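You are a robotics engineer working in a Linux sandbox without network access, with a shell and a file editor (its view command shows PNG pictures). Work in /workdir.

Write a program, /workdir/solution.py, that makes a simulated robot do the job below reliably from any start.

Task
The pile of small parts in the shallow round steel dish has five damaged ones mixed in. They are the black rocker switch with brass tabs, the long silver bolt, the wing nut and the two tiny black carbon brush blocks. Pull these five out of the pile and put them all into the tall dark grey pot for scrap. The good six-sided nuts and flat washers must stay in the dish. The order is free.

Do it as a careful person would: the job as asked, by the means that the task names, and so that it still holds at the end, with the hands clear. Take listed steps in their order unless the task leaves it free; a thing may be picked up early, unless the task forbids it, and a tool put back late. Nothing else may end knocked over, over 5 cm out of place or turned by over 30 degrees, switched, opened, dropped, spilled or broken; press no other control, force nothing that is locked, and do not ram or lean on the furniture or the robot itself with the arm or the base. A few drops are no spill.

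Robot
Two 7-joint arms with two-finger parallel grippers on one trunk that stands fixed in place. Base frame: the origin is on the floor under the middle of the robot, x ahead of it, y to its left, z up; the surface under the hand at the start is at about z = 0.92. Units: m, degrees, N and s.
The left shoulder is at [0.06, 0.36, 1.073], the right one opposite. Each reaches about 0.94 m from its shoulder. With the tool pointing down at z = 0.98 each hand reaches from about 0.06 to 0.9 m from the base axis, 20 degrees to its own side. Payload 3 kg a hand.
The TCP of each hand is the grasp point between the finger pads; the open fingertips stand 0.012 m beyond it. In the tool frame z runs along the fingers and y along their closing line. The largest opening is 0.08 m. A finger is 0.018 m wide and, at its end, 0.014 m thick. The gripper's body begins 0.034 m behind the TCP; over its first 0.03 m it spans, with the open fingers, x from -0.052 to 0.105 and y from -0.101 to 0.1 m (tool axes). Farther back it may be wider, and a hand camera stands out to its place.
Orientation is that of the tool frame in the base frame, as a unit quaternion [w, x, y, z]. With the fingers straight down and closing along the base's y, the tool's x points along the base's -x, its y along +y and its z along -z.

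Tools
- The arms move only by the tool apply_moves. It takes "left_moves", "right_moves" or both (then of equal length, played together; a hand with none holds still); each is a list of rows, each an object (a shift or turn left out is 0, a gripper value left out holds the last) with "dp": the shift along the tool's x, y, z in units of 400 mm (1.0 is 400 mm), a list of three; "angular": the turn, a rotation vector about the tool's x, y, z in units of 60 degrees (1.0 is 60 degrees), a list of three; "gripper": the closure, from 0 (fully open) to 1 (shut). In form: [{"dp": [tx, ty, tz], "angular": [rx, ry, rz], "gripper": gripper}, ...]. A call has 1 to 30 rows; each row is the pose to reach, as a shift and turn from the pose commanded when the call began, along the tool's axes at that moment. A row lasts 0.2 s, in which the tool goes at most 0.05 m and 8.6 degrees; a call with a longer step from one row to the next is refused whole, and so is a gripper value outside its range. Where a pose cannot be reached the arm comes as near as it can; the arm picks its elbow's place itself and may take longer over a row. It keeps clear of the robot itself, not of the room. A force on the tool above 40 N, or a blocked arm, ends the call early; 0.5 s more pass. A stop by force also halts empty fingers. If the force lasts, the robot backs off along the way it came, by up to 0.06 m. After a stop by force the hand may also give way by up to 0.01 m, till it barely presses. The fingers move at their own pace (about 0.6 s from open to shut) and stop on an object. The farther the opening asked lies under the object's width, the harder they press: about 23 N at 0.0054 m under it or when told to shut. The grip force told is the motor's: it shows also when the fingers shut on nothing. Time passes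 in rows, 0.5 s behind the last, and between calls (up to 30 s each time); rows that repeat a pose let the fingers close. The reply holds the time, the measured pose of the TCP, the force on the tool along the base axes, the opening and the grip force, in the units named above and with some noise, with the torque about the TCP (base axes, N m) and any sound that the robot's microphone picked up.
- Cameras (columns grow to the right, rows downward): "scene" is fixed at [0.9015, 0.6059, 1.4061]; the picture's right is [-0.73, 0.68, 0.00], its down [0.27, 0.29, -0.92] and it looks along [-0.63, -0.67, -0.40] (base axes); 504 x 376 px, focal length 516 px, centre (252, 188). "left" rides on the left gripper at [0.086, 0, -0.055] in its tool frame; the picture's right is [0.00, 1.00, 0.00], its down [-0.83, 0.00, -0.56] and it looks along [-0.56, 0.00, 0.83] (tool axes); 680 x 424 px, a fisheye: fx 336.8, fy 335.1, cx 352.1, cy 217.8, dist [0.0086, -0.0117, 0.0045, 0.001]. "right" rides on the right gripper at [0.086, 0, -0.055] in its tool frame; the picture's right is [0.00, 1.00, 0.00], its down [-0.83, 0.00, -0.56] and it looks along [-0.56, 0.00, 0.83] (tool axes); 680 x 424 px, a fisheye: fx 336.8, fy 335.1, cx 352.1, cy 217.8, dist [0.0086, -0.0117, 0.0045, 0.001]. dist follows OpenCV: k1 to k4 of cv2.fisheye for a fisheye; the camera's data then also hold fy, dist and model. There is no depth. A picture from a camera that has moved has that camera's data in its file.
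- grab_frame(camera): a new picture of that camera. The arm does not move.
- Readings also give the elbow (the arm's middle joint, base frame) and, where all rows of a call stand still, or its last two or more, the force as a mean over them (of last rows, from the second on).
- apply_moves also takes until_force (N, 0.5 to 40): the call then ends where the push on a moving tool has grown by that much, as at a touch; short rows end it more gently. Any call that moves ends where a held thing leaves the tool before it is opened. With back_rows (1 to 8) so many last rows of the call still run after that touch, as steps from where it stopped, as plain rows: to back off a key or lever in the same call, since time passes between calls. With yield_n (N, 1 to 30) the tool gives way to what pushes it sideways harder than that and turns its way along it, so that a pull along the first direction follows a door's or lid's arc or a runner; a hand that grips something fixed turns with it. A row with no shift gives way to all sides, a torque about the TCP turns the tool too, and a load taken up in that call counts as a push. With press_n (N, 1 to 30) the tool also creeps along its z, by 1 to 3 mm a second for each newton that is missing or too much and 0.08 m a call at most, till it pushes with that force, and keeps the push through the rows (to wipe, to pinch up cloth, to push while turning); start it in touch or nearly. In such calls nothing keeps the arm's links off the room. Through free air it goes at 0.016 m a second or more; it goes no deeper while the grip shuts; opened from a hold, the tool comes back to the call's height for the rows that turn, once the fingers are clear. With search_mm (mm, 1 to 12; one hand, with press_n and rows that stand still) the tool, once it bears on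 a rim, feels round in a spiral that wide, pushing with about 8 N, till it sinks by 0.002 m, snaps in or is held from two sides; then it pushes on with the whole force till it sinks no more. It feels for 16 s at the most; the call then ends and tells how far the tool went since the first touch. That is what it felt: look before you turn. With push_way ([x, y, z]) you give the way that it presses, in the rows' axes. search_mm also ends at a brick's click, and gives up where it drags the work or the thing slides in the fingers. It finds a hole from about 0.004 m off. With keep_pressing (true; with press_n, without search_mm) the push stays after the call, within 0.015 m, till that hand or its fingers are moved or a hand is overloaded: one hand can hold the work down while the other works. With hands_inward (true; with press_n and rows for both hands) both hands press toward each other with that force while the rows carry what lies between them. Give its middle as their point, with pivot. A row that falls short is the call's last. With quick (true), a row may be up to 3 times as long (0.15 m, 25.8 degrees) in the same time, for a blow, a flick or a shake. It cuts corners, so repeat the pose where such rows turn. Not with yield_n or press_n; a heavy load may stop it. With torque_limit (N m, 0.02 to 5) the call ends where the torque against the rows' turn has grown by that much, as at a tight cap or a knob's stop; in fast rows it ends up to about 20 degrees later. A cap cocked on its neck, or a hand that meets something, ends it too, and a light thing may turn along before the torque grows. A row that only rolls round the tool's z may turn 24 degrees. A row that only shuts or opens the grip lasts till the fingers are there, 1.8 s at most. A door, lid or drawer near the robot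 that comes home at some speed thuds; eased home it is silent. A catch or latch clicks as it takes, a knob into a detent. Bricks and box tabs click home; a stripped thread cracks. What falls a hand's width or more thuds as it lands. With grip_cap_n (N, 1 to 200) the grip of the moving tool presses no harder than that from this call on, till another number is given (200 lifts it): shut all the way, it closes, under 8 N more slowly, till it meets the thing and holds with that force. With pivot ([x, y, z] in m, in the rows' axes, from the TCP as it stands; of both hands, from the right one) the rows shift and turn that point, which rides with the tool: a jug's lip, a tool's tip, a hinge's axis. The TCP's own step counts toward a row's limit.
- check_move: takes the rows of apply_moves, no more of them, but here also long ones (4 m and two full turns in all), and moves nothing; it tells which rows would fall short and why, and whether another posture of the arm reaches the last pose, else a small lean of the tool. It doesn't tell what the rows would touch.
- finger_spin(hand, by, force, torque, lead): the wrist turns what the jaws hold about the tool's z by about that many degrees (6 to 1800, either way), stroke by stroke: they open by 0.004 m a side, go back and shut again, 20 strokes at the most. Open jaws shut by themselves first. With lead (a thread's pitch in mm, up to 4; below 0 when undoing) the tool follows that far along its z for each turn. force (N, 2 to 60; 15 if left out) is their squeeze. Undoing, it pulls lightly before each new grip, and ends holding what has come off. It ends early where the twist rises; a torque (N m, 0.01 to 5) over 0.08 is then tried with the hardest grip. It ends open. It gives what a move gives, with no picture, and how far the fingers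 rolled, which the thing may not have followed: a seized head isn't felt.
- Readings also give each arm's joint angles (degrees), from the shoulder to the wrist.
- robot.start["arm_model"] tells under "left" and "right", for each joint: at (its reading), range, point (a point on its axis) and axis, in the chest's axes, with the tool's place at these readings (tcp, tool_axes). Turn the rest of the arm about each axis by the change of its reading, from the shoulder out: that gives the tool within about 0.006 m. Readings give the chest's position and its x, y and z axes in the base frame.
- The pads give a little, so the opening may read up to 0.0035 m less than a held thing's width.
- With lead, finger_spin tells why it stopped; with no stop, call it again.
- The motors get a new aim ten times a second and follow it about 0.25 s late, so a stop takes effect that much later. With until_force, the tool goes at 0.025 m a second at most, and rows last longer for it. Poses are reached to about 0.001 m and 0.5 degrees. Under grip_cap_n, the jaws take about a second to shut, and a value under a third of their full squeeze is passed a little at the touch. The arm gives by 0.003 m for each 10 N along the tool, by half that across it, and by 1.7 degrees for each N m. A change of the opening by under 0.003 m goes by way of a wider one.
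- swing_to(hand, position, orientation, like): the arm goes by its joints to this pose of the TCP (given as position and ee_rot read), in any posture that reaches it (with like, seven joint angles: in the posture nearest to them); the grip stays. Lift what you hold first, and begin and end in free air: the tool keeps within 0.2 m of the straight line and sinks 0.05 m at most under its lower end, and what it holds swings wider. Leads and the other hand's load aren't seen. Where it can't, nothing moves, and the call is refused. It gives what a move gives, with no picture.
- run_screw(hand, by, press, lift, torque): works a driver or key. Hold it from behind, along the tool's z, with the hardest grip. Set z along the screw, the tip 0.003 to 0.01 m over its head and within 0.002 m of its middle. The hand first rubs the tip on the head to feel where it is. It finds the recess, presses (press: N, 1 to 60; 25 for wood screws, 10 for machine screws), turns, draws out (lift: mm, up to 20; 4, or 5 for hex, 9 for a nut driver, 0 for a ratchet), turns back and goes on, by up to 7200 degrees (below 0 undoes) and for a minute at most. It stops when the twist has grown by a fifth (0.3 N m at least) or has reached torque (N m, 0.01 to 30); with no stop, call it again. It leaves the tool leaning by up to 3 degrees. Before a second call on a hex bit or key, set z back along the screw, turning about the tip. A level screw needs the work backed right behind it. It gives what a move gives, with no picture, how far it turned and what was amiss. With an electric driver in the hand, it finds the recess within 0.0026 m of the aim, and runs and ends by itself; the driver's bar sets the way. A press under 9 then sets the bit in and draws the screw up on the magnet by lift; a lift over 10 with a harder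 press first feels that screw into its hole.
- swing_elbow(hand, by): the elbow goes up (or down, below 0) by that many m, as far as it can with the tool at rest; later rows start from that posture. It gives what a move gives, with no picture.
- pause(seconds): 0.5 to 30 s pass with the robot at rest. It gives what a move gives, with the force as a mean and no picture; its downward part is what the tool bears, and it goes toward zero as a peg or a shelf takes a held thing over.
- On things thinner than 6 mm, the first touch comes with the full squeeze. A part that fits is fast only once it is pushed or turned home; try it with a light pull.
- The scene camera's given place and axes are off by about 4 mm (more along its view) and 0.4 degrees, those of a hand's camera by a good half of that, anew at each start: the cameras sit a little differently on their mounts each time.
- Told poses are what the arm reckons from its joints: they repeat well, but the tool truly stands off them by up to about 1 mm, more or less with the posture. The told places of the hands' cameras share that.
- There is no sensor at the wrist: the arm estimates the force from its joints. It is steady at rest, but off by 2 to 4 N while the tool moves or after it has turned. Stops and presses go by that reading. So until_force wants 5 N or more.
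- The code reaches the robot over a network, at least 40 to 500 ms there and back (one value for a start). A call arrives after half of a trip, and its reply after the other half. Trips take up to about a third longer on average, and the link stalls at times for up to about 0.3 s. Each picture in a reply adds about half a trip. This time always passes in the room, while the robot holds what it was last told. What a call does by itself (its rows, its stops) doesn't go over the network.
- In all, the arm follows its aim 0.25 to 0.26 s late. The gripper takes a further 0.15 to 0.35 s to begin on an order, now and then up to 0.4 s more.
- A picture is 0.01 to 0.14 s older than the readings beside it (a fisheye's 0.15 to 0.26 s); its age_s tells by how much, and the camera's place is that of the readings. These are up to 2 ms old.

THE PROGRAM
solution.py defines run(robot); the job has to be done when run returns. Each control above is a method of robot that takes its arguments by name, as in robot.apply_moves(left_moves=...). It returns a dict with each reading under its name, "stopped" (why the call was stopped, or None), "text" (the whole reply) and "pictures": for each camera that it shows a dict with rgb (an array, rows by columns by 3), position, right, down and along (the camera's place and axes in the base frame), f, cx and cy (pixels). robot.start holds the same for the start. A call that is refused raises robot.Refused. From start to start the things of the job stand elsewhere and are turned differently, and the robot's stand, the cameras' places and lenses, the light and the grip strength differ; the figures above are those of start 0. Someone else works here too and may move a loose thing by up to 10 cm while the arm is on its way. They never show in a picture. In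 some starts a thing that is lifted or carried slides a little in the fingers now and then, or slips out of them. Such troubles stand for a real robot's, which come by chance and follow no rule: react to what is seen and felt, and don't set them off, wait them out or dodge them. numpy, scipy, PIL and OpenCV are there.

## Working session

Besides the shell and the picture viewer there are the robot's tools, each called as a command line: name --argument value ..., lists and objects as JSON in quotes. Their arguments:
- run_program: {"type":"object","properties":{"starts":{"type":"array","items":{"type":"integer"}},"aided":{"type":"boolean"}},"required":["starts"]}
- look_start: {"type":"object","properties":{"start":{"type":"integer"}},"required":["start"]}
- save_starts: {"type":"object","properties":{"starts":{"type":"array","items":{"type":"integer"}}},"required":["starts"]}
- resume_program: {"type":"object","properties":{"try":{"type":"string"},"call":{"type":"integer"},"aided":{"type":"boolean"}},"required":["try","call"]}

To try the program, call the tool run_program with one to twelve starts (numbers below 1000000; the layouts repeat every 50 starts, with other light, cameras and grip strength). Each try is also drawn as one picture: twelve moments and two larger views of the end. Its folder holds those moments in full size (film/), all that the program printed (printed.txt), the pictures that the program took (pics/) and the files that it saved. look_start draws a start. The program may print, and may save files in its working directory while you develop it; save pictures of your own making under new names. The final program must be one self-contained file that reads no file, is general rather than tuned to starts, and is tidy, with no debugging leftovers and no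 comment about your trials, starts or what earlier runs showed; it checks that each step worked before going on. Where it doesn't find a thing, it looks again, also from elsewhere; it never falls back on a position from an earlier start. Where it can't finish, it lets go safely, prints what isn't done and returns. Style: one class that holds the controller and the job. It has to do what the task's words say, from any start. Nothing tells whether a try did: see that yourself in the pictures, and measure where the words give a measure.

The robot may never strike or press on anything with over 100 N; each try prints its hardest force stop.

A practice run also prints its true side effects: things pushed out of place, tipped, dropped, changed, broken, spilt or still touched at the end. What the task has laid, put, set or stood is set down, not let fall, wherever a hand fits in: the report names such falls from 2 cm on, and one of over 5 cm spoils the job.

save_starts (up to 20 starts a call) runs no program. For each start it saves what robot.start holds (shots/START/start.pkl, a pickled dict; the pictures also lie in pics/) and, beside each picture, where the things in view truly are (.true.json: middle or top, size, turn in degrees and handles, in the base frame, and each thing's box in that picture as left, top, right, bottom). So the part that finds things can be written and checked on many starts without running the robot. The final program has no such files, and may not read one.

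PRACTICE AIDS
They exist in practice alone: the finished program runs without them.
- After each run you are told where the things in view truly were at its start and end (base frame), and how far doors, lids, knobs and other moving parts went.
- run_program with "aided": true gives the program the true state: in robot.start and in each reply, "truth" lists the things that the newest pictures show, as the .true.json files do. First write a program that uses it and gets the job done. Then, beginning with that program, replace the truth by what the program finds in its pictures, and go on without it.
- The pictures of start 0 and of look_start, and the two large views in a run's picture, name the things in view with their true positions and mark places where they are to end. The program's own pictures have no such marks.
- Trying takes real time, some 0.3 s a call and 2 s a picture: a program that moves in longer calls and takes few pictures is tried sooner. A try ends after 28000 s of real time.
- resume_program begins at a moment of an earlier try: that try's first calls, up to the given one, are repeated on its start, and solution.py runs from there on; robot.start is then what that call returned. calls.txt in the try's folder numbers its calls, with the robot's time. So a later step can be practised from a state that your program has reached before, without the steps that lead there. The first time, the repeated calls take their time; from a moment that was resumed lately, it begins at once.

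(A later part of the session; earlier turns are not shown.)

```bash
cd /workdir; cat src/a_head.py src/b_eye.py
```

```text
"""Picks the five damaged parts out of the steel dish and puts them into the scrap pot.

The hand camera views the dish from six sides and solid models of the parts are fitted to these
pictures. The safest grip among the neighbours is searched for, the part is taken with guarded moves
and let go deep in the pot. Everything is looked at anew before the next part.
Lengths are in millimetres and angles in degrees, in the base frame.
"""
import itertools
from collections import Counter
from types import SimpleNamespace

import cv2
import numpy as np
from scipy.optimize import least_squares
from scipy.spatial import ConvexHull
from scipy.spatial.transform import Rotation

F = np.float32

# The bench, the dish and the pot. Each vessel shows as circles, given by radius and height.
BENCH, FLOOR, DISH_RIM, POT_RIM = 920.0, 934.0, 961.5, 1015.0
FLOOR_RADIUS, WALL_SLOPE, DISH_RADIUS, POT_BORE = 62.0, 0.33, 75.0, 42.0
CIRCLES = {'dish': [(63.3, FLOOR), (74.5, 961.0)], 'pot': [(47.4, 1013.0), (44.5, 1013.0)]}

# The robot.
DOWN = np.diag([-1.0, 1.0, -1.0])
SIDES = {'left': 1, 'right': -1}
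TIP, HALF_FINGER, FINGER_END, PALM = 12.3, 9.0, 14.5, 46.0
FIRST_FINGER_ROW = 305
TRAVEL = 1040.0
TOUCH = 9
SLANTED = 25.0

# The parts: how many are scrap, how many poses are tried, and the fit that is sure or just worth a try.
PLAIN, BLACK, BRASS, RED, THREAD = range(5)
SCRAP = Counter({'switch': 1, 'brush': 2, 'bolt': 1, 'wing nut': 1})
GOOD = ('nut', 'washer')
SEEDS = {'switch': 25000, 'brush': 25000, 'bolt': 30000, 'wing nut': 40000, 'nut': 8000, 'washer': 4000}
SURE = {'switch': 0.2, 'brush': 0.22, 'bolt': 0.26, 'wing nut': 0.3, 'nut': 0.38, 'washer': 0.38}
LEAST = {'switch': 0.1, 'brush': 0.08, 'bolt': 0.13, 'wing nut': 0.16, 'nut': 0.24, 'washer': 0.22}


def unit(vector):
    return vector / np.linalg.norm(vector, axis=-1, keepdims=True)


def apart(a, b):
    """Level distance between points."""
    return np.hypot(a[..., 0] - b[..., 0], a[..., 1] - b[..., 1])


def ramp(value, low, high):
    return np.clip((value - low) / (high - low), 0, 1)


def blur(image, sigma):
    return cv2.GaussianBlur(image, (0, 0), sigma)


def box(x, y, z):
    return np.array(list(itertools.product(x, y, z)), float)


def turned(profile, sides):
    """Points of a body of revolution; the profile lists radius and height."""
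    angles = np.arange(sides) * 2 * np.pi / sides
    return np.array([[r * np.cos(a), r * np.sin(a), z] for r, z in profile for a in angles])


# ---- Solid models of the parts ----

def shapes():
    """Each part as a list of painted convex solids."""
    def brush(length, cap):
        bends = np.array([[2.3, 0, length], [3.8, 0, cap[2] - 0.3], [6.5, 0, cap[2] + 1.2]])
        wire = 0.6 * np.vstack([np.eye(3), -np.eye(3)])
        return [(BLACK, box([-3.9, 3.9], [-3, 3], [0, length])),
                (BRASS, box([-1.7, 1.7], [-1.9, 1.9], [-1.5, 1.5]) + cap),
                *[(PLAIN, np.vstack([bends[i] + wire, bends[i + 1] + wire])) for i in (0, 1)]]

    def ring(foot, top, sides, bore, height):
        return [(PLAIN, turned([(foot, 0), (top, height)], sides)),
                (PLAIN, turned([(bore, -0.2), (bore, height + 0.2)], 16))]

    leaf = turned([(0.55, 0), (0.9, 0.25), (1, 0.55), (0.8, 0.85), (0.35, 1)], 8) * [3.6, 1.8, 18]
    wing = Rotation.from_euler('y', 42, degrees=True).apply(leaf) + [5.5, 0, 4]
    return {
        'switch': [(BLACK, box([-16, 16], [-8.7, 8.7], [0, 13.3])),
                   (BRASS, box([-27, -15], [-3, 3], [9.1, 10])), (BRASS, box([15, 27], [-3, 3], [9.1, 10])),
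                   (RED, np.vstack([box([-5.7], [-8, -12], [2, 11]), box([5.6], [-8, -13.7], [2, 11])]))],
        'long brush': brush(10, [8, 0, 13.2]),
        'short brush': brush(5.6, [8.4, 0, 13]),
        'bolt': [(PLAIN, turned([(9.8, 0), (9.8, 6.2)], 6)), (THREAD, turned([(4.7, 6), (4.7, 57)], 16))],
        'wing nut': ring(7.9, 6.3, 16, 3.6, 8) + [(PLAIN, wing), (PLAIN, wing * [-1, 1, 1])],
        'nut': ring(9.7, 9.7, 6, 4.2, 7.7),
        'washer': ring(11.8, 11.8, 24, 6.1, 1.6),
    }


def sample_solid(hull, paint, rng):
    """Edge points (place, direction, both normals, length, paint) and face points (place, normal, paint)."""
    edges, skin = [], []
    for face, (triangle, neighbours) in enumerate(zip(hull.simplices, hull.neighbors)):
        normal, vertex = hull.equations[face, :3], hull.points[triangle]
        area = np.linalg.norm(np.cross(vertex[1] - vertex[0], vertex[2] - vertex[0])) / 2
        for share in rng.dirichlet([1, 1, 1], int(area / 2 + rng.random())):
            skin.append([*share @ vertex, *normal, paint])
        for k, other in enumerate(neighbours):
            start, line, beyond = vertex[k - 1], vertex[k - 2] - vertex[k - 1], hull.equations[other, :3]
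            if other > face and normal @ beyond < 0.999:
                length = np.linalg.norm(line)
                count = int(length / 1.5) + 1
                for share in (np.arange(count) + 0.5) / count:
                    edges.append([*(start + share * line), *line / length, *normal, *beyond, length / count, paint])
    return np.array(edges, F), np.array(skin, F).reshape(-1, 7)


def pinch_sites(skin, planes, mass, size):
    """Places where a solid has two opposite faces: middle, direction, width and how poor a grip they give."""
    rate = -skin[:, 3:6] @ planes[:, :3].T
    depth = np.where(rate > 0.01, -(skin[:, :3] @ planes[:, :3].T + planes[:, 3]) / rate.clip(0.01), np.inf)
    width, far = depth.min(1), planes[depth.argmin(1), :3]
    middle = skin[:, :3] - skin[:, 3:6] * width[:, None] / 2
    facing = -(far * skin[:, 3:6]).sum(1)
    flaw = size / 3000 * np.linalg.norm(middle - mass, axis=1) + 2 * (1 - facing) + 0.25 * (skin[:, 6] == BRASS)
    sites = np.column_stack([middle, unit(skin[:, 3:6] - far), width, flaw])
    return sites[(facing > 0.88) & (width > 2) & (width < 25)]


def view_index(way):
    """Numbers the directions from which a model can be seen."""
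    return (way * 4 + 4.5).astype(int) @ [81, 9, 1]


def appearance(edges, skin, planes):
    """For every direction of view: short strokes along the visible edges, and visible points with their paint."""
    def pick(weight, count):
        total = np.cumsum(weight)
        return np.searchsorted(total, (np.arange(count) * 0.618034 % 1 + 1e-6) * total[-1])

    points = np.vstack([edges[:, :3], skin[:, :3]])
    heights = [points @ plane[:, :3].T + plane[:, 3] + 0.1 for plane in planes]
    paints = [paint for paint in np.unique(skin[:, 6]) if paint != PLAIN]
    one, two = edges[:, 6:9], edges[:, 9:12]
    outline, patches, coats = np.zeros((729, 96, 2, 3), F), np.zeros((729, 36, 3), F), np.zeros((729, 36), int)
    for index, cell in enumerate(itertools.product(range(-4, 5), repeat=3)):
        if not 3.1 < np.linalg.norm(cell) < 4.9:
            continue
        way = unit(np.array(cell) + [0.01, 0.02, 0.03]).astype(F)
        shown = np.ones(len(points), bool)
        for plane, height in zip(planes, heights):
            rate = plane[:, :3] @ way
            reach = -height / rate
            shown &= reach[:, rate > 0].min(1) < np.maximum(reach[:, rate < 0].max(1), 0)
        weight = np.where((one @ way) * (two @ way) < 0, 1, 0.6 * ((one * two).sum(1) < 0.6))
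        length = edges[:, 12] * np.linalg.norm(np.cross(edges[:, 3:6], way), axis=1)
        chosen = edges[pick(weight * shown[:len(edges)] * length, 96)]
        # A polished shank shows by its glint, which is narrower than the shank.
        chosen[::2, :2] *= np.where((chosen[::2, 13:] == THREAD) & (np.abs(chosen[::2, 5:6]) > 0.9), 0.55, 1)
        outline[index] = np.stack([chosen[:, :3], chosen[:, :3] + chosen[:, 3:6]], 1)
        if paints:
            weight = shown[len(edges):] * (skin[:, 3:6] @ way).clip(0) * (skin[:, 6] != PLAIN)
            for paint in paints:
                weight[skin[:, 6] == paint] /= weight[skin[:, 6] == paint].sum() + 1
            chosen = skin[pick(weight, 36)]
            patches[index], coats[index] = chosen[:, :3], chosen[:, 6]
    return dict(outline=outline, patches=patches if paints else None, coats=coats)


def build_model(name, solids, rng):
    """All that is needed to recognise a part and to grip it, about the middle of its bounding box."""
    corners = np.vstack([points for _, points in solids])
    middle = (corners.min(0) + corners.max(0)) / 2
    whole = ConvexHull(corners - middle)
    hulls = [ConvexHull(points - middle) for _, points in solids]
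    planes = [np.unique(hull.equations.round(3), axis=0).astype(F) for hull in hulls]
    mass = np.average([hull.points.mean(0) for hull in hulls], 0, [hull.volume for hull in hulls])
    edges, skins = zip(*(sample_solid(hull, paint, rng) for hull, (paint, _) in zip(hulls, solids)))
    size = np.linalg.norm(whole.points, axis=1).max()
    sites = [pinch_sites(skin, plane, mass, size) for skin, plane, hull, (paint, _) in zip(skins, planes, hulls, solids)
             if hull.volume > 25 and paint != RED]
    edges, skin = np.vstack(edges), rng.permutation(np.vstack(skins))[:600]
    rests = Rotation.concatenate([Rotation.align_vectors([[0, 0, -1]], [plane[:3]])[0]
                                  for triangle, plane in zip(whole.simplices, whole.equations)
                                  if np.linalg.solve((whole.points[triangle] - mass).T, plane[:3]).min() > -1e-6])
    lean = rng.normal(size=(6000, 3)) * [1, 1, 0] * rng.choice([0, 0, 0.15, 0.5], (6000, 1))
    turns = (Rotation.from_rotvec(rng.uniform(0, 2 * np.pi, (6000, 1)) * [0, 0, 1]) * Rotation.from_rotvec(lean)
             * rests[rng.integers(len(rests), size=6000)])
    feet = np.vstack([whole.points[whole.vertices], skin[:20, :3]]).astype(F)
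    return SimpleNamespace(
        kind='brush' if 'brush' in name else name, solids=[hull.points for hull in hulls], planes=planes, edges=edges,
        skin=skin[:, :3], sites=rng.permutation(np.vstack(sites)).astype(F), feet=feet, rests=rests,
        turns=turns.as_matrix().astype(F), size=size, **appearance(edges, skin, planes))


# ---- Pictures ----

def camera(picture, mount):
    """Place and axes of the camera, corrected by the shift and turn of its mount."""
    axes = np.array([picture['right'], picture['down'], picture['along']], float)
    origin = np.array(picture['position']) * 1000 + mount[:3] @ axes
    return origin, Rotation.from_rotvec(mount[3:]).as_matrix() @ axes


def top_down(picture, mount, centre, half, cell):
    """The picture redrawn on the level plane through centre, and where it shows that plane."""
    origin, axes = camera(picture, mount)
    steps = np.arange(-half, half, cell, dtype=F)
    x, y = np.meshgrid(centre[0] + steps, centre[1] + steps, indexing='ij')
    ray = (np.stack([x, y, np.full_like(x, centre[2])], -1) - origin) @ axes.T
    side = np.hypot(ray[..., 0], ray[..., 1]) + 1e-9
    angle = np.arctan2(side, ray[..., 2])
    bent = angle * np.polyval([*picture['dist'][::-1], 1], angle ** 2) / side
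    u = (picture['f'] * bent * ray[..., 0] + picture['cx']).astype(F)
    v = (picture['fy'] * bent * ray[..., 1] + picture['cy']).astype(F)
    seen = (u > 2) & (u < picture['rgb'].shape[1] - 3) & (v > 2) & (v < FIRST_FINGER_ROW)
    return cv2.remap(picture['rgb'].astype(F), u, v, cv2.INTER_CUBIC, borderMode=cv2.BORDER_REPLICATE), seen


def calibrate(pictures, dish):
    """The mount for which the wood grain around the dish lies at the same place in all pictures."""
    half, patch, slack = 190, 20, 10
    far = patch + slack
    grains, pairs, spots = [], [], []
    for picture in pictures:
        image, seen = top_down(picture, np.zeros(6), [*dish, BENCH], half, 1.0)
        grey = np.log(image.mean(-1).clip(0) + 10)
        wood = cv2.circle(seen.astype(np.uint8), (half, half), 85, 0, -1)
        grains.append((blur(grey, 1) - blur(grey, 5), cv2.erode(wood, np.ones((2 * patch + 1,) * 2))))
    for (i, (a, in_a)), (j, (b, in_b)) in itertools.combinations(enumerate(grains), 2):
        for r, c in itertools.product(range(far, 2 * half - far, patch), repeat=2):
            if not (in_a[r, c] and in_b[r, c]):
                continue
            fit = cv2.matchTemplate(b[r - far:r + far + 1, c - far:c + far + 1],
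                                    a[r - patch:r + patch + 1, c - patch:c + patch + 1], cv2.TM_CCOEFF_NORMED)
            y, x = np.unravel_index(fit.argmax(), fit.shape)
            if fit[y, x] < 0.5 or not (0 < y < 2 * slack and 0 < x < 2 * slack):
                continue
            before, after = fit[[y - 1, y], [x, x - 1]], fit[[y + 1, y], [x, x + 1]]
            sharpness = 2 * fit[y, x] - before - after
            if sharpness.min() > 0.02:
                spot = np.array([r, c]) - half + dish
                pairs.append((i, j))
                spots.append([[*spot, BENCH], [*(spot + [y, x] + (after - before) / 2 / sharpness - slack), BENCH]])
    if len(pairs) < 20:
        return np.zeros(6)
    origin, axes = (np.array(a)[np.array(pairs)] for a in zip(*(camera(p, np.zeros(6)) for p in pictures)))
    rays = np.einsum('nkij,nkj->nki', axes, np.array(spots) - origin)

    def misfit(mount):
        start = origin + mount[:3] @ axes
        way = np.einsum('nki,nkij->nkj', rays @ Rotation.from_rotvec(mount[3:]).as_matrix(), axes)
        hit = start[..., :2] + way[..., :2] * (BENCH - start[..., 2:]) / way[..., 2:]
        gap = (hit[:, 0] - hit[:, 1]).ravel() / 0.4
        return np.r_[np.sign(gap) * np.sqrt(np.log1p(gap ** 2 / 2) / 2), mount[:3] / 2.5, mount[3:] / 0.004]

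    return least_squares(misfit, np.zeros(6), x_scale=[1, 1, 1, 0.005, 0.005, 0.005]).x


def make_view(picture, mount, centre, half, cell):
    """A top-down picture with its edges (complex: strength and doubled direction) and its likeness to each paint."""
    image, seen = top_down(picture, mount, centre, half, cell)
    soft = blur(image, 1.1)
    tensor = (((cv2.Sobel(soft, -1, 0, 1) + 1j * cv2.Sobel(soft, -1, 1, 0)) / 8) ** 2).mean(-1)
    steep = np.sqrt(np.abs(tensor))
    across = np.sqrt(tensor) / (steep + 1e-6)
    rows, columns = np.indices(steep.shape, F)
    crest = seen.copy()
    for step in (across, -across):
        crest &= steep >= cv2.remap(steep, columns + step.imag, rows + step.real, cv2.INTER_LINEAR)
    sharp = (steep - 0.7 * blur(steep, 4)).clip(0)
    edge = -crest.astype(F) * sharp / (sharp + 1.6) * across ** 2
    r, g, b = np.moveaxis(blur(image, 0.7).clip(0), -1, 0)
    yellow = (g - b) / (g + 25)
    backdrop = cv2.medianBlur((yellow * 200 + 100).clip(0, 255).astype(np.uint8), 51) / 200 - 0.5
    brass, red = ramp(yellow - backdrop, 0.1, 0.28), ramp((r - g) / (r + 25), 0.25, 0.45)
    black = ramp((r + g + b) / 3, 150, 80) * (1 - brass) * (1 - red)
    thread = ramp(blur(np.abs(image.mean(-1) - blur(image.mean(-1), 1.5)), 2.5), 1.5, 7)
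    paint = np.stack([0 * r, black, brass, red, thread], -1) * seen[..., None]
    view = SimpleNamespace(origin=camera(picture, mount)[0].astype(F), corner=np.subtract(centre[:2], half).astype(F),
                           level=centre[2], cell=cell, edge=edge.astype(np.complex64), paint=paint.astype(F), seen=seen)
    spread(view)
    return view


def spread(view):
    """Smears the edges and paints out, once widely and once narrowly, so that near misses score too."""
    view.maps = []
    for sigma in (3.5, 1.2):
        edge = blur(view.edge.view(F).reshape(*view.edge.shape, 2), sigma) * F(2.5 * sigma)
        paint = np.stack([blur(view.paint[..., k], sigma * 0.7) for k in range(5)], -1)
        view.maps.append((edge.view(np.complex64).ravel(), paint.ravel()))


def pixels(view, points):
    grow = (view.origin[2] - F(view.level)) / F(view.cell) / np.maximum(view.origin[2] - points[..., 2], F(5))
    shift = (view.origin[:2] - view.corner) / F(view.cell)
    return (points[..., 0] - view.origin[0]) * grow + shift[0], (points[..., 1] - view.origin[1]) * grow + shift[1]


def flat_index(view, u, v):
    size = len(view.edge)
    return (u + F(0.5)).astype(np.int32).clip(0, size - 1) * size + (v + F(0.5)).astype(np.int32).clip(0, size - 1)


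def find_vessel(name, pictures, mount, near, reach):
    """The middle of the dish or pot within reach of a place, and how well the worst picture bears it out."""
    rim = turned(CIRCLES[name], 60).astype(F)
    radial = -unit(rim[:, :2]).view(np.complex64).ravel().conj() ** 2
    best = np.array([*near[:2], 0], F)
    for cell, step, span in ((1.5, 3, reach), (0.6, 0.6, 5)):
        ticks = np.arange(-span, span + step / 2, step)
        spots = best + box(ticks, ticks, [0]).astype(F)
        fits, shares = np.zeros((2, len(pictures), len(spots)))
        for i, picture in enumerate(pictures):
            view = make_view(picture, mount, best + [0, 0, rim[:, 2].mean()], span + 100, cell)
            index = flat_index(view, *pixels(view, spots[:, None] + rim))
            fits[i], shares[i] = (view.maps[1][0][index] * radial).real.mean(1), view.seen.ravel()[index].mean(1)
        total = fits.sum(0) / shares.sum(0).clip(0.5)
        best = spots[total.argmax()]
    middle = np.average(spots[:, :2], 0, (total - 0.85 * total.max()).clip(0) + 1e-9)
    return middle, (fits / shares.clip(0.5))[:, total.argmax()].min()


# ---- Fitting the models to the pictures ----

def seen_from(view, turn, place):
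    return view_index(np.einsum('ni,nij->nj', unit(view.origin - place), turn))


def match(model, turn, place, views, level, count):
    """How well each pose of the model agrees with the edges and paints in the views."""
    turn, place = turn.astype(F), place.astype(F)
    back = turn.transpose(0, 2, 1).copy()
    total = np.zeros(len(place), F)
    for view in views:
        edge, paint = view.maps[level]
        side = seen_from(view, turn, place)
        u, v = pixels(view, model.outline[side, :count].reshape(len(place), -1, 3) @ back + place[:, None])
        du, dv = u[:, 1::2] - u[:, ::2], v[:, 1::2] - v[:, ::2]
        found = edge[flat_index(view, u[:, ::2], v[:, ::2])]
        total += ((found.real * (du * du - dv * dv) + found.imag * 2 * du * dv) / (du * du + dv * dv + F(1e-6))).mean(1)
        if model.patches is not None:
            index = flat_index(view, *pixels(view, model.patches[side, :count // 2] @ back + place[:, None]))
            total += 0.5 * (paint[index * 5 + model.coats[side, :count // 2]].mean(1) - 0.8)
    return total / len(views)


def ground(points, dish):
    """Height of the bench or the dish under the points."""
    radius = apart(points, dish)
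    return np.where(radius < DISH_RADIUS, (FLOOR + (radius - FLOOR_RADIUS) / WALL_SLOPE).clip(FLOOR, DISH_RIM), BENCH)


def lay_down(model, spots, dish, rng):
    """Random poses in which the part could have come to rest over these spots."""
    turn = model.turns[rng.integers(len(model.turns), size=len(spots))]
    feet = model.feet[::len(model.feet) // 20 + 1] @ turn.transpose(0, 2, 1).copy()
    height = (ground(feet[..., :2] + spots[:, None].astype(F), dish) - feet[..., 2]).max(1)
    return turn, np.column_stack([spots, height + rng.choice([0, 0, 0, 2.5], len(spots))]).astype(F)


def shake(model, turn, place, copies, step, rng):
    """Each pose itself, followed by copies of it that are shifted and turned at random."""
    kick = rng.normal(size=(len(place), copies, 6)) * step * (rng.random((len(place), copies, 6)) < 0.7)
    kick[:, 0] = 0
    kick = kick.reshape(-1, 6)
    return (Rotation.from_rotvec(kick[:, 3:] * 1.6 / model.size).as_matrix() @ turn.repeat(copies, 0),
            place.repeat(copies, 0) + kick[:, :3])


def align(model, turn, place, views, count, spreads, free=np.ones(6)):
    """Slides every pose onto the nearest edges in the views by damped least squares."""
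    turn, place = turn.astype(F), place.astype(F)
    probes = np.arange(-3, 4, dtype=F)[:, None, None]
    for sigma in spreads:
        offsets = probes * F(0.7 * sigma)
        normal = np.zeros((len(place), 7, 7), F)
        for view in views:
            strokes = model.outline[seen_from(view, turn, place), :count].reshape(len(place), -1, 3)
            arm = strokes @ turn.transpose(0, 2, 1).copy()
            u, v = pixels(view, arm + place[:, None])
            du, dv = u[:, 1::2] - u[:, ::2], v[:, 1::2] - v[:, ::2]
            length = np.sqrt(du * du + dv * dv) + F(1e-6)
            nu, nv = -dv / length, du / length
            found = view.maps[1][0][flat_index(view, u[:, ::2] + offsets * nu, v[:, ::2] + offsets * nv)]
            weight = (found.real * (nv * nv - nu * nu) - found.imag * (2 * nu * nv)).clip(0) ** 2
            weight *= np.exp(-probes ** 2 / 6)
            total = weight.sum(0) + F(1e-6)
            gap = (weight * offsets).sum(0) / total * F(view.cell)
            away = arm[:, ::2] + place[:, None] - view.origin
            nz = -(nu * away[..., 0] + nv * away[..., 1]) / away[..., 2]
            x, y, z = np.moveaxis(arm[:, ::2] / F(model.size / 2), -1, 0)
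            rows = np.stack([nu, nv, nz, y * nz - z * nv, z * nu - x * nz, x * nv - y * nu, gap], 1)
            rows *= np.sqrt(total / (total + F(0.25)))[:, None]
            normal += rows @ rows.transpose(0, 2, 1) / (count * len(views))
        step = 1.4 * np.linalg.solve(normal[:, :6, :6] * np.outer(free, free) + 0.002 * np.eye(6),
                                     normal[:, :6, 6:] * free[:, None])[..., 0]
        turn = (Rotation.from_rotvec(step[:, 3:] / (model.size / 2)).as_matrix() @ turn).astype(F)
        place = (place + step[:, :3]).astype(F)
    return turn, place, match(model, turn, place, views, 1, count)


def best_apart(turn, place, score, count, crowd):
    """The best poses, but no more than crowd of them on any one spot."""
    order = np.argsort(-score)[:count * 30]
    room, kept = np.full(len(order), crowd), []
    for i, spot in enumerate(place[order]):
        if room[i] > 0 and len(kept) < count:
            kept.append(order[i])
            room -= np.abs(place[order, :2] - spot[:2]).max(1) < 5
    return turn[kept], place[kept]


def search(model, views, centre, radius, dish, earlier, rng):
    """Likely poses of the model within a circle, from a coarse random search and from the parts seen earlier."""
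    count, pool = SEEDS[model.kind], []
    spots = centre + radius * np.sqrt(rng.random((count, 1))) * unit(rng.normal(size=(count, 2)))
    for keep, crowd in ((200, 8), (50, 4), (250, 32)):
        for chunk in np.array_split(spots, count // 2000 + 1):
            turn, place = lay_down(model, chunk, dish, rng)
            score = match(model, turn, place, views[::2], 0, 20)
            good = np.argsort(-score)[:len(chunk) // 6]
            turn, place = turn[good], place[good]
            pool.append((turn, place, score[good] + match(model, turn, place, views[1::2], 0, 28)))
        turn, place = best_apart(*map(np.concatenate, zip(*pool)), keep, crowd)
        spots = place[rng.integers(len(place), size=count), :2] + rng.normal(size=(count, 2)) * (1.5 + model.size / 12)
    for step in (2, 1.5, 1):
        turn, place = shake(model, turn, place, 10, step, rng)
        best = match(model, turn, place, views, 0, 24).reshape(-1, 10).argmax(1) + np.arange(0, len(place), 10)
        turn, place = turn[best], place[best]
    turn, place = best_apart(*align(model, turn, place, views, 32, [4, 4, 3, 3, 2]), 40, 5)
    turn, place = best_apart(*align(model, turn, place, views, 64, [3, 2, 2, 1.5]), 12, 1)
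    for part in earlier:
        if part.model is model:
            turn, place = np.vstack([turn, part.turn[None]]), np.vstack([place, part.place])
    turn, place = shake(model, turn, place, 8, 1.5, rng)
    turn, place = best_apart(*align(model, turn, place, views, 48, [3, 3, 2, 2, 1.5]), 14, 2)
    poses = zip(*align(model, turn, place, views, 96, [1.5, 1.5, 1, 1, 1]))
    return [SimpleNamespace(kind=model.kind, model=model, turn=t, place=p, score=s) for t, p, s in poses]


def placed(part, points):
    return points @ part.turn.T + part.place


def implausible(part, dish):
    """How much speaks against a pose that floats, is sunk in, or has a nut or washer standing high."""
    feet = placed(part, part.model.feet)
    under = ground(part.place, dish)
    gap = (feet[:, 2] - np.minimum(ground(feet, dish), under + 4)).min()
    height = feet[:, 2].max() - min(under, FLOOR)
    return 0.03 * max(0, -gap - 2) + 0.012 * max(0, gap - 3) + 0.008 * max(0, height - 10) * (part.kind in GOOD)


def overlaps(a, b):
    distance = np.linalg.norm(a.place - b.place)
    if distance > a.model.size + b.model.size:
        return False
    deep = 0.2 if 'washer' in (a.kind, b.kind) else 1.0
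    for one, two in ((a, b), (b, a)):
        local = (placed(two, two.model.skin[:200]) - one.place) @ one.turn
        depth = -np.min([(local @ plane[:, :3].T + plane[:, 3]).max(-1) for plane in one.model.planes], 0)
        if (depth > deep).mean() > 0.08:
            return True
    return distance < 3.5 and a.kind == b.kind


def settle(part, views, dish):
    """Lays a part that nearly rests on one of its faces onto that face, if the views agree."""
    downs = part.model.rests.inv().apply([0, 0, -1]) @ part.turn.T
    down = downs[downs[:, 2].argmin()]
    if down[2] < -np.cos(np.radians(14)):
        turn = Rotation.align_vectors([[0, 0, -1]], [down])[0].as_matrix() @ part.turn
        (turn,), (place,), (score,) = align(part.model, turn[None], part.place[None], views, 96,
                                            [2, 1.5, 1.5, 1, 1, 1], np.array([1, 1, 1, 0, 0, 1]))
        feet = part.model.feet @ turn.T + place
        if score > part.score - 0.025 and abs((feet[:, 2] - ground(feet, dish)).min()) < 1.5:
            part.turn, part.place = turn, place


def erase_dish(view, dish):
    """Takes the circles of the dish out of a view."""
    rows, columns = np.indices(view.edge.shape)
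    for radius, height in CIRCLES['dish']:
        (u, v), (beside, _) = (pixels(view, np.array([dish[0] + step, dish[1], height])) for step in (0, 1))
        offset = (rows - u + 1j * (columns - v) + 1e-6) / (beside - u)
        band = np.abs(np.abs(offset) - radius + 0.4) < 2.1
        along = (view.edge * np.conj(offset) ** 2).real < -0.6 * np.abs(view.edge * offset ** 2)
        view.edge[band & along] = 0
        view.paint[band, THREAD] *= 0.4
    spread(view)


def erase_part(view, part):
    """Takes what a part explains out of a view."""
    def drawn(points):
        return np.stack(pixels(view, placed(part, points))[::-1], -1).round().astype(np.int32)

    point, end = np.moveaxis(part.model.outline[seen_from(view, part.turn[None], part.place[None])[0]], 1, 0)
    stroke = (end - point) * part.model.size / 14
    lines, body = np.zeros((2, *view.edge.shape), np.uint8)
    cv2.polylines(lines, drawn(np.stack([point - stroke, point + stroke], 1)), False, 1, 4)
    for solid in part.model.solids:
        cv2.fillConvexPoly(body, cv2.convexHull(drawn(solid)), 1)
    body = cv2.dilate(body, np.ones((5, 5))) > 0
    view.edge[lines > 0] = 0
    view.edge[body] *= 0.6
    view.paint[body, THREAD] *= 0.6
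    if part.kind in ('switch', 'brush'):
        view.paint[body, BRASS:RED + 1] *= 0.2
    spread(view)


def find_parts(models, views, centre, radius, dish, expected, earlier, rng):
    """Explains the views part by part, the clearest first; a faint fit is only taken for a part that is expected."""
    found = []

    def wanted(kind, limit):
        return kind in GOOD or sum(part.kind == kind for part in found) < limit[kind]

    for view in views:
        erase_dish(view, dish)
    for bar, limit in ((SURE, SCRAP), (LEAST, expected)):
        pool = [part for model in models if wanted(model.kind, limit)
                for part in search(model, views, centre, radius, dish, earlier, rng)]
        for part in pool:
            part.doubt = implausible(part, dish)
        while True:
            pool = [part for part in pool if part.score - part.doubt > bar[part.kind] and wanted(part.kind, limit)
                    and not any(overlaps(part, other) for other in found)]
            if not pool:
                break
            pool.sort(key=lambda part: part.score - part.doubt - SURE[part.kind] + (part.kind == 'switch'))
            best = pool.pop()
            settle(best, views, dish)
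            best.score -= best.doubt
            found.append(best)
            for view in views:
                erase_part(view, best)
            for part in pool:
                part.score = match(part.model, part.turn[None], part.place[None], views, 1, 96)[0]
    return found
```

```bash
cd /workdir; cat src/c_plan.py
```

```text
# ---- Planning grips ----

def tool_axes(angles):
    """The tool's axes as columns, for yaw, pitch and roll counted from fingers straight down."""
    return Rotation.from_euler('ZYX', angles, degrees=True).as_matrix() @ DOWN


def shoulder(hand):
    return np.array([60, 360 * SIDES[hand], 1073.0])


def bearing(hand, point):
    x, y = np.subtract(point[:2], shoulder(hand)[:2])
    return np.degrees(np.arctan2(y, x))


def easy_yaw(hand, point):
    """The yaw at which the last wrist joint is in the middle of its range."""
    return bearing(hand, point) - 50 * SIDES[hand]


def spare_reach(hand, tcp, axes):
    """By how much the wrist could be farther from the shoulder."""
    return 795 - np.linalg.norm(tcp - 215 * axes[..., 2] - shoulder(hand), axis=-1)


def clear_height(angles):
    """The height of the TCP at which the hand, leaning as it does, passes over the pot."""
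    return TRAVEL + 120 * (tool_axes(angles)[:2, 2] ** 2).sum()


def finger_thickness(height):
    return FINGER_END + (height - 27).clip(0, 9) * 0.95 + (height - 36).clip(0, 9) * 0.4


def hand_gap(x, y, height, opening):
    """Distance of points, given across the tool and by their height over the fingertips, from the whole hand."""
    fingers = [np.abs(x) - HALF_FINGER, np.abs(y) - opening / 2 - finger_thickness(height), -height]
    palm = [np.abs(x) - 11 - height / 4, np.abs(y) - 106, PALM - 3 - height]
    camera_arm = [np.abs(x - 29) - 87, np.abs(y) - 22, PALM + 5 - height]
    return np.min([np.max(block, 0) for block in (fingers, palm, camera_arm)], 0)


def ground_gap(points, dish):
    """Distance of points from the dish and the bench."""
    radius, z = apart(points, dish), points[..., 2]
    inside = np.minimum(z - FLOOR - 0.5, np.maximum(FLOOR_RADIUS + WALL_SLOPE * (z - FLOOR) - radius, z - DISH_RIM - 1))
    outside = np.minimum(z - BENCH - 0.5, np.maximum(radius - DISH_RADIUS - 1, z - DISH_RIM - 1))
    return np.where(radius < DISH_RADIUS - 3, inside, outside)


def relief(part):
    """The edge points of a part that a finger can meet from above: place, normal of the flatter face, paint."""
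    edges = part.model.edges
    one, two = edges[:, 6:9] @ part.turn.T, edges[:, 9:12] @ part.turn.T
    points = np.column_stack([placed(part, edges[:, :3]), np.where(one[:, 2:] > two[:, 2:], one, two), edges[:, 13]])
    points = points[points[:, 5] > -0.3]
    points = points[np.argsort(-points[:, 2])]
    return points[np.unique((points[:, :3] // 1.5).astype(int), axis=0, return_index=True)[1]].astype(F)


def risk(gap, scale):
    """Is 1 where a gap just closes, fades as it widens and grows steadily where things overlap."""
    return np.where(gap > 0, np.exp(-gap.clip(0) / scale), 1 - gap / scale)


def rate_grips(grips, scene):
    """The risk of each grip, with the least and the greatest width that the fingers may meet.

    A grip is a row: the point midway between the fingertips, yaw, pitch, roll, the opening, and the slant
    of the way down along the closing line, by which a finger follows the wall and nudges the part off it.
    """
    tips, half, slant = grips[:, :3], grips[:, 6:7].astype(F) / 2, grips[:, 7:8].astype(F)
    axes = tool_axes(grips[:, 3:6])
    rows = (axes * [1, 1, -1]).transpose(2, 0, 1)
    frame = np.concatenate([rows, -(rows * tips).sum(-1, keepdims=True)], -1).astype(F)
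    closing = frame[1, :, :3]

    def local(points):
        return frame @ np.vstack([points[:, :3].T, np.ones(len(points))]).astype(F)

    def clearance(x, beside, height):
        return np.maximum(np.maximum(np.abs(x) - HALF_FINGER, beside), 1.5 - 2 * height).min(1) - 0.4

    # The pads have to cover two opposite faces and meet them squarely.
    x, y, height = local(scene.sites)
    covered = np.minimum(HALF_FINGER - np.abs(x), np.minimum(height, 22 - height))
    hold = 1.3 * risk(covered, 1.3) + 5 * (1 - np.abs(closing @ scene.sites[:, 3:6].T)) + scene.sites[:, 7]
    width = scene.sites[hold.argmin(1), 6]
    terms = {'hold': hold.min(1)}

    # The fingers have to pass the part itself; they may glance off faces that slope toward them.
    x, y, height = local(scene.own)
    between = (np.abs(x) < HALF_FINGER + 1.2) & (height > -1.2)
    low, high = np.where(between, y, 50).min(1), np.where(between, y, -50).max(1)
    span = np.maximum(high - low, width)
    passing = y - slant * height.clip(0, SLANTED)
    glancing = 5 * (closing @ scene.own[:, 3:6].T * np.sign(passing)).clip(0)
    beside = np.maximum(half - np.abs(passing) + glancing, np.abs(passing) - half - FINGER_END)
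    terms['entry'] = risk(clearance(x, beside, height), 0.9)
    terms['fit'] = risk(grips[:, 6] - span - 1.2, 0.7) + 0.09 * (span - width) + 0.002 * (grips[:, 6] - width)
    terms['bulk'] = risk(72 - np.maximum(y.max(1), half[:, 0] + 18) - np.maximum(-y.min(1), half[:, 0] + 18), 3)
    terms['push'] = 0.025 * (np.maximum(high, -low) - half[:, 0]).clip(0) + 0.004 * np.abs(high + low)

    # They must meet nothing else, neither on the way down nor while they close.
    x, y, height = local(scene.others)
    drift = slant * height.clip(0, SLANTED) / 2
    across = np.abs(y - drift)
    beside = np.maximum(across - half - finger_thickness(height), width[:, None] / 2 - across) - np.abs(drift)
    terms['others'] = risk(clearance(x, beside, height), 0.9)

    # A finger may just graze the dish; the rest of the hand keeps off the rims and the bench.
    corners = box([-HALF_FINGER, HALF_FINGER], [-1, 1], [0]) * np.hstack([half * 0 + 1, half + FINGER_END, half])[:, None]
    corners = tips[:, None] + corners @ axes.transpose(0, 2, 1)
    back = axes[:, None, :, 1] * slant[:, None] - axes[:, None, :, 2]
    gaps = [ground_gap(corners + back * distance, scene.dish).min(1) for distance in (0, 10, SLANTED)]
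    terms['ground'] = risk(np.min(gaps, 0) + 0.9, 0.5)
    body = np.vstack([box([-20, 20], [-103, 103], [-PALM]), box([-55, 112], [-19, 19], [-PALM - 8])])
    x, y, height = local(scene.rims)
    gaps = [hand_gap(x, y - slant * height.clip(0, SLANTED) / 2, height, 2 * half).min(1) - 1,
            (body @ axes[:, 2].T).min(0) + tips[:, 2] - BENCH - 25]
    terms['rims'] = risk(np.min(gaps, 0), 0.9)

    # Upright grips within easy reach come first, and none that has just failed.
    twist = np.abs((grips[:, 3] - easy_yaw(scene.hand, scene.middle) + 180) % 360 - 180)
    terms['lean'] = 0.12 * ((grips[:, 4:6] / 25) ** 2).sum(1) + 0.1 * np.abs(slant[:, 0])
    terms['arm'] = 0.0002 * twist + risk(145 - twist, 3) + risk(spare_reach(scene.hand, tips - TIP * axes[..., 2], axes), 4)
    terms['tried'] = sum(0.6 * np.exp(-((tips - old[:3]) ** 2).sum(1) / 16 - 6 * np.sin(np.radians(grips[:, 3] - old[3])) ** 2)
                         for old in scene.failed) + 0 * width
    scene.terms = terms
    return sum(terms.values()), width, span


def plan_grip(part, parts, dish, pot, hand, failed, rng):
    """The grip of least risk on a part, found by random search."""
    own, sites = relief(part), part.model.sites.copy()
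    others = np.vstack([relief(other) for other in parts if other is not part] + [own[own[:, 6] == RED]])
    others = np.vstack([others[apart(others, part.place) < part.model.size + 32], np.zeros(7)])
    sites[:, :3], sites[:, 3:6] = placed(part, sites[:, :3]), sites[:, 3:6] @ part.turn.T
    sites = sites[np.argsort(np.abs(sites[:, 5]).clip(0.6), kind='stable')[:200]]
    rims = np.vstack([turned([(DISH_RADIUS - 2, DISH_RIM)], 90) + [*dish, 0], turned([(50, POT_RIM)], 40) + [*pot, 0]])
    scene = SimpleNamespace(middle=part.place, own=own, others=others, sites=sites, rims=rims, dish=dish, hand=hand,
                            failed=failed)

    count = 3000
    seeds = sites[rng.integers(len(sites), size=count)]
    x, y, z = (seeds[:, 3:6] * rng.choice([-1, 1], (count, 1))).T
    angles = np.column_stack([np.degrees(np.arctan2(-x, y)) + rng.normal(0, 5, count),
                              rng.normal(0, 15, count) * rng.integers(2, size=count),
                              np.degrees(np.arcsin(z.clip(-0.6, 0.6))) * rng.uniform(0.4, 1, count)])
    tips = seeds[:, :3] + np.einsum('nij,nj->ni', tool_axes(angles), rng.uniform([-8, -3, 1.5], [8, 3, 8], (count, 3)))
    grips = np.column_stack([tips, angles, seeds[:, 6] + rng.uniform(3, 9, count), rng.choice([-0.3, 0, 0, 0.3], count)])
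    cost = rate_grips(grips, scene)[0]
    for keep, tries, steps in ((72, 8, [1.5] * 10), (24, 16, [1] * 10), (6, 48, [0.7, 0.7, 0.5, 0.4, 0.3, 0.2, 0.2])):
        order = np.argsort(cost)
        sector = grips[order, 3] % 360 // 30
        crowding = np.log(np.tril(sector[:, None] == sector).sum(1))
        grips = grips[order[np.argsort(cost[order] + 0.02 * keep * crowding)[:keep]]]
        for step in steps:
            kick = rng.normal(size=(keep, tries, 9)) * step * (rng.random((keep, tries, 9)) < 0.4)
            kick[:, 0] = 0
            shift, pads = kick[..., :3] * [1.5, 1, 1], kick[..., 3:5]
            shift[..., 1] += pads.mean(-1)
            shift = shift @ tool_axes(grips[:, 3:6]).transpose(0, 2, 1)
            trials = grips[:, None] + np.dstack([shift, kick[..., 5:8] * 4, np.diff(pads), kick[..., 8] * 0.1])
            trials[..., 4:] = trials[..., 4:].clip([-40, -35, 6, -0.4], [40, 35, 50, 0.4])
            costs = rate_grips(trials.reshape(-1, 8), scene)[0].reshape(keep, tries)
            grips, cost = trials[np.arange(keep), costs.argmin(1)], costs.min(1)
    row = grips[cost.argmin()]
    (cost,), (width,), (span,) = rate_grips(row[None], scene)
    return SimpleNamespace(part=part, row=row, cost=cost, width=width, span=span, terms=scene.terms)


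def plan_release(load, opening, axes):
    """Where the TCP goes, from the middle of the pot's mouth, to be as deep as fingers and load safely fit.

    The load is given as points in the tool frame.
    """
    heights = np.arange(0, PALM + 1)
    fingers = np.array([[x, side * (opening / 2 + thickness), TIP - height] for x in (-HALF_FINGER, HALF_FINGER)
                        for side in (-1, 1) for height, thickness in zip(heights, finger_thickness(heights))])
    points = (np.vstack([load, fingers]) @ axes.T).astype(F)
    deepest = min(PALM - TIP - 4 - 60 * np.hypot(*axes[:2, 2]), POT_RIM - BENCH - 30 + points[:, 2].min())
    for depth in np.arange(deepest, -TIP, -1):
        middle, radius = cv2.minEnclosingCircle(points[points[:, 2] < depth + 2, :2])
        if radius < POT_BORE - 4.5:
            break
    return np.array([-middle[0], -middle[1], -depth])
```

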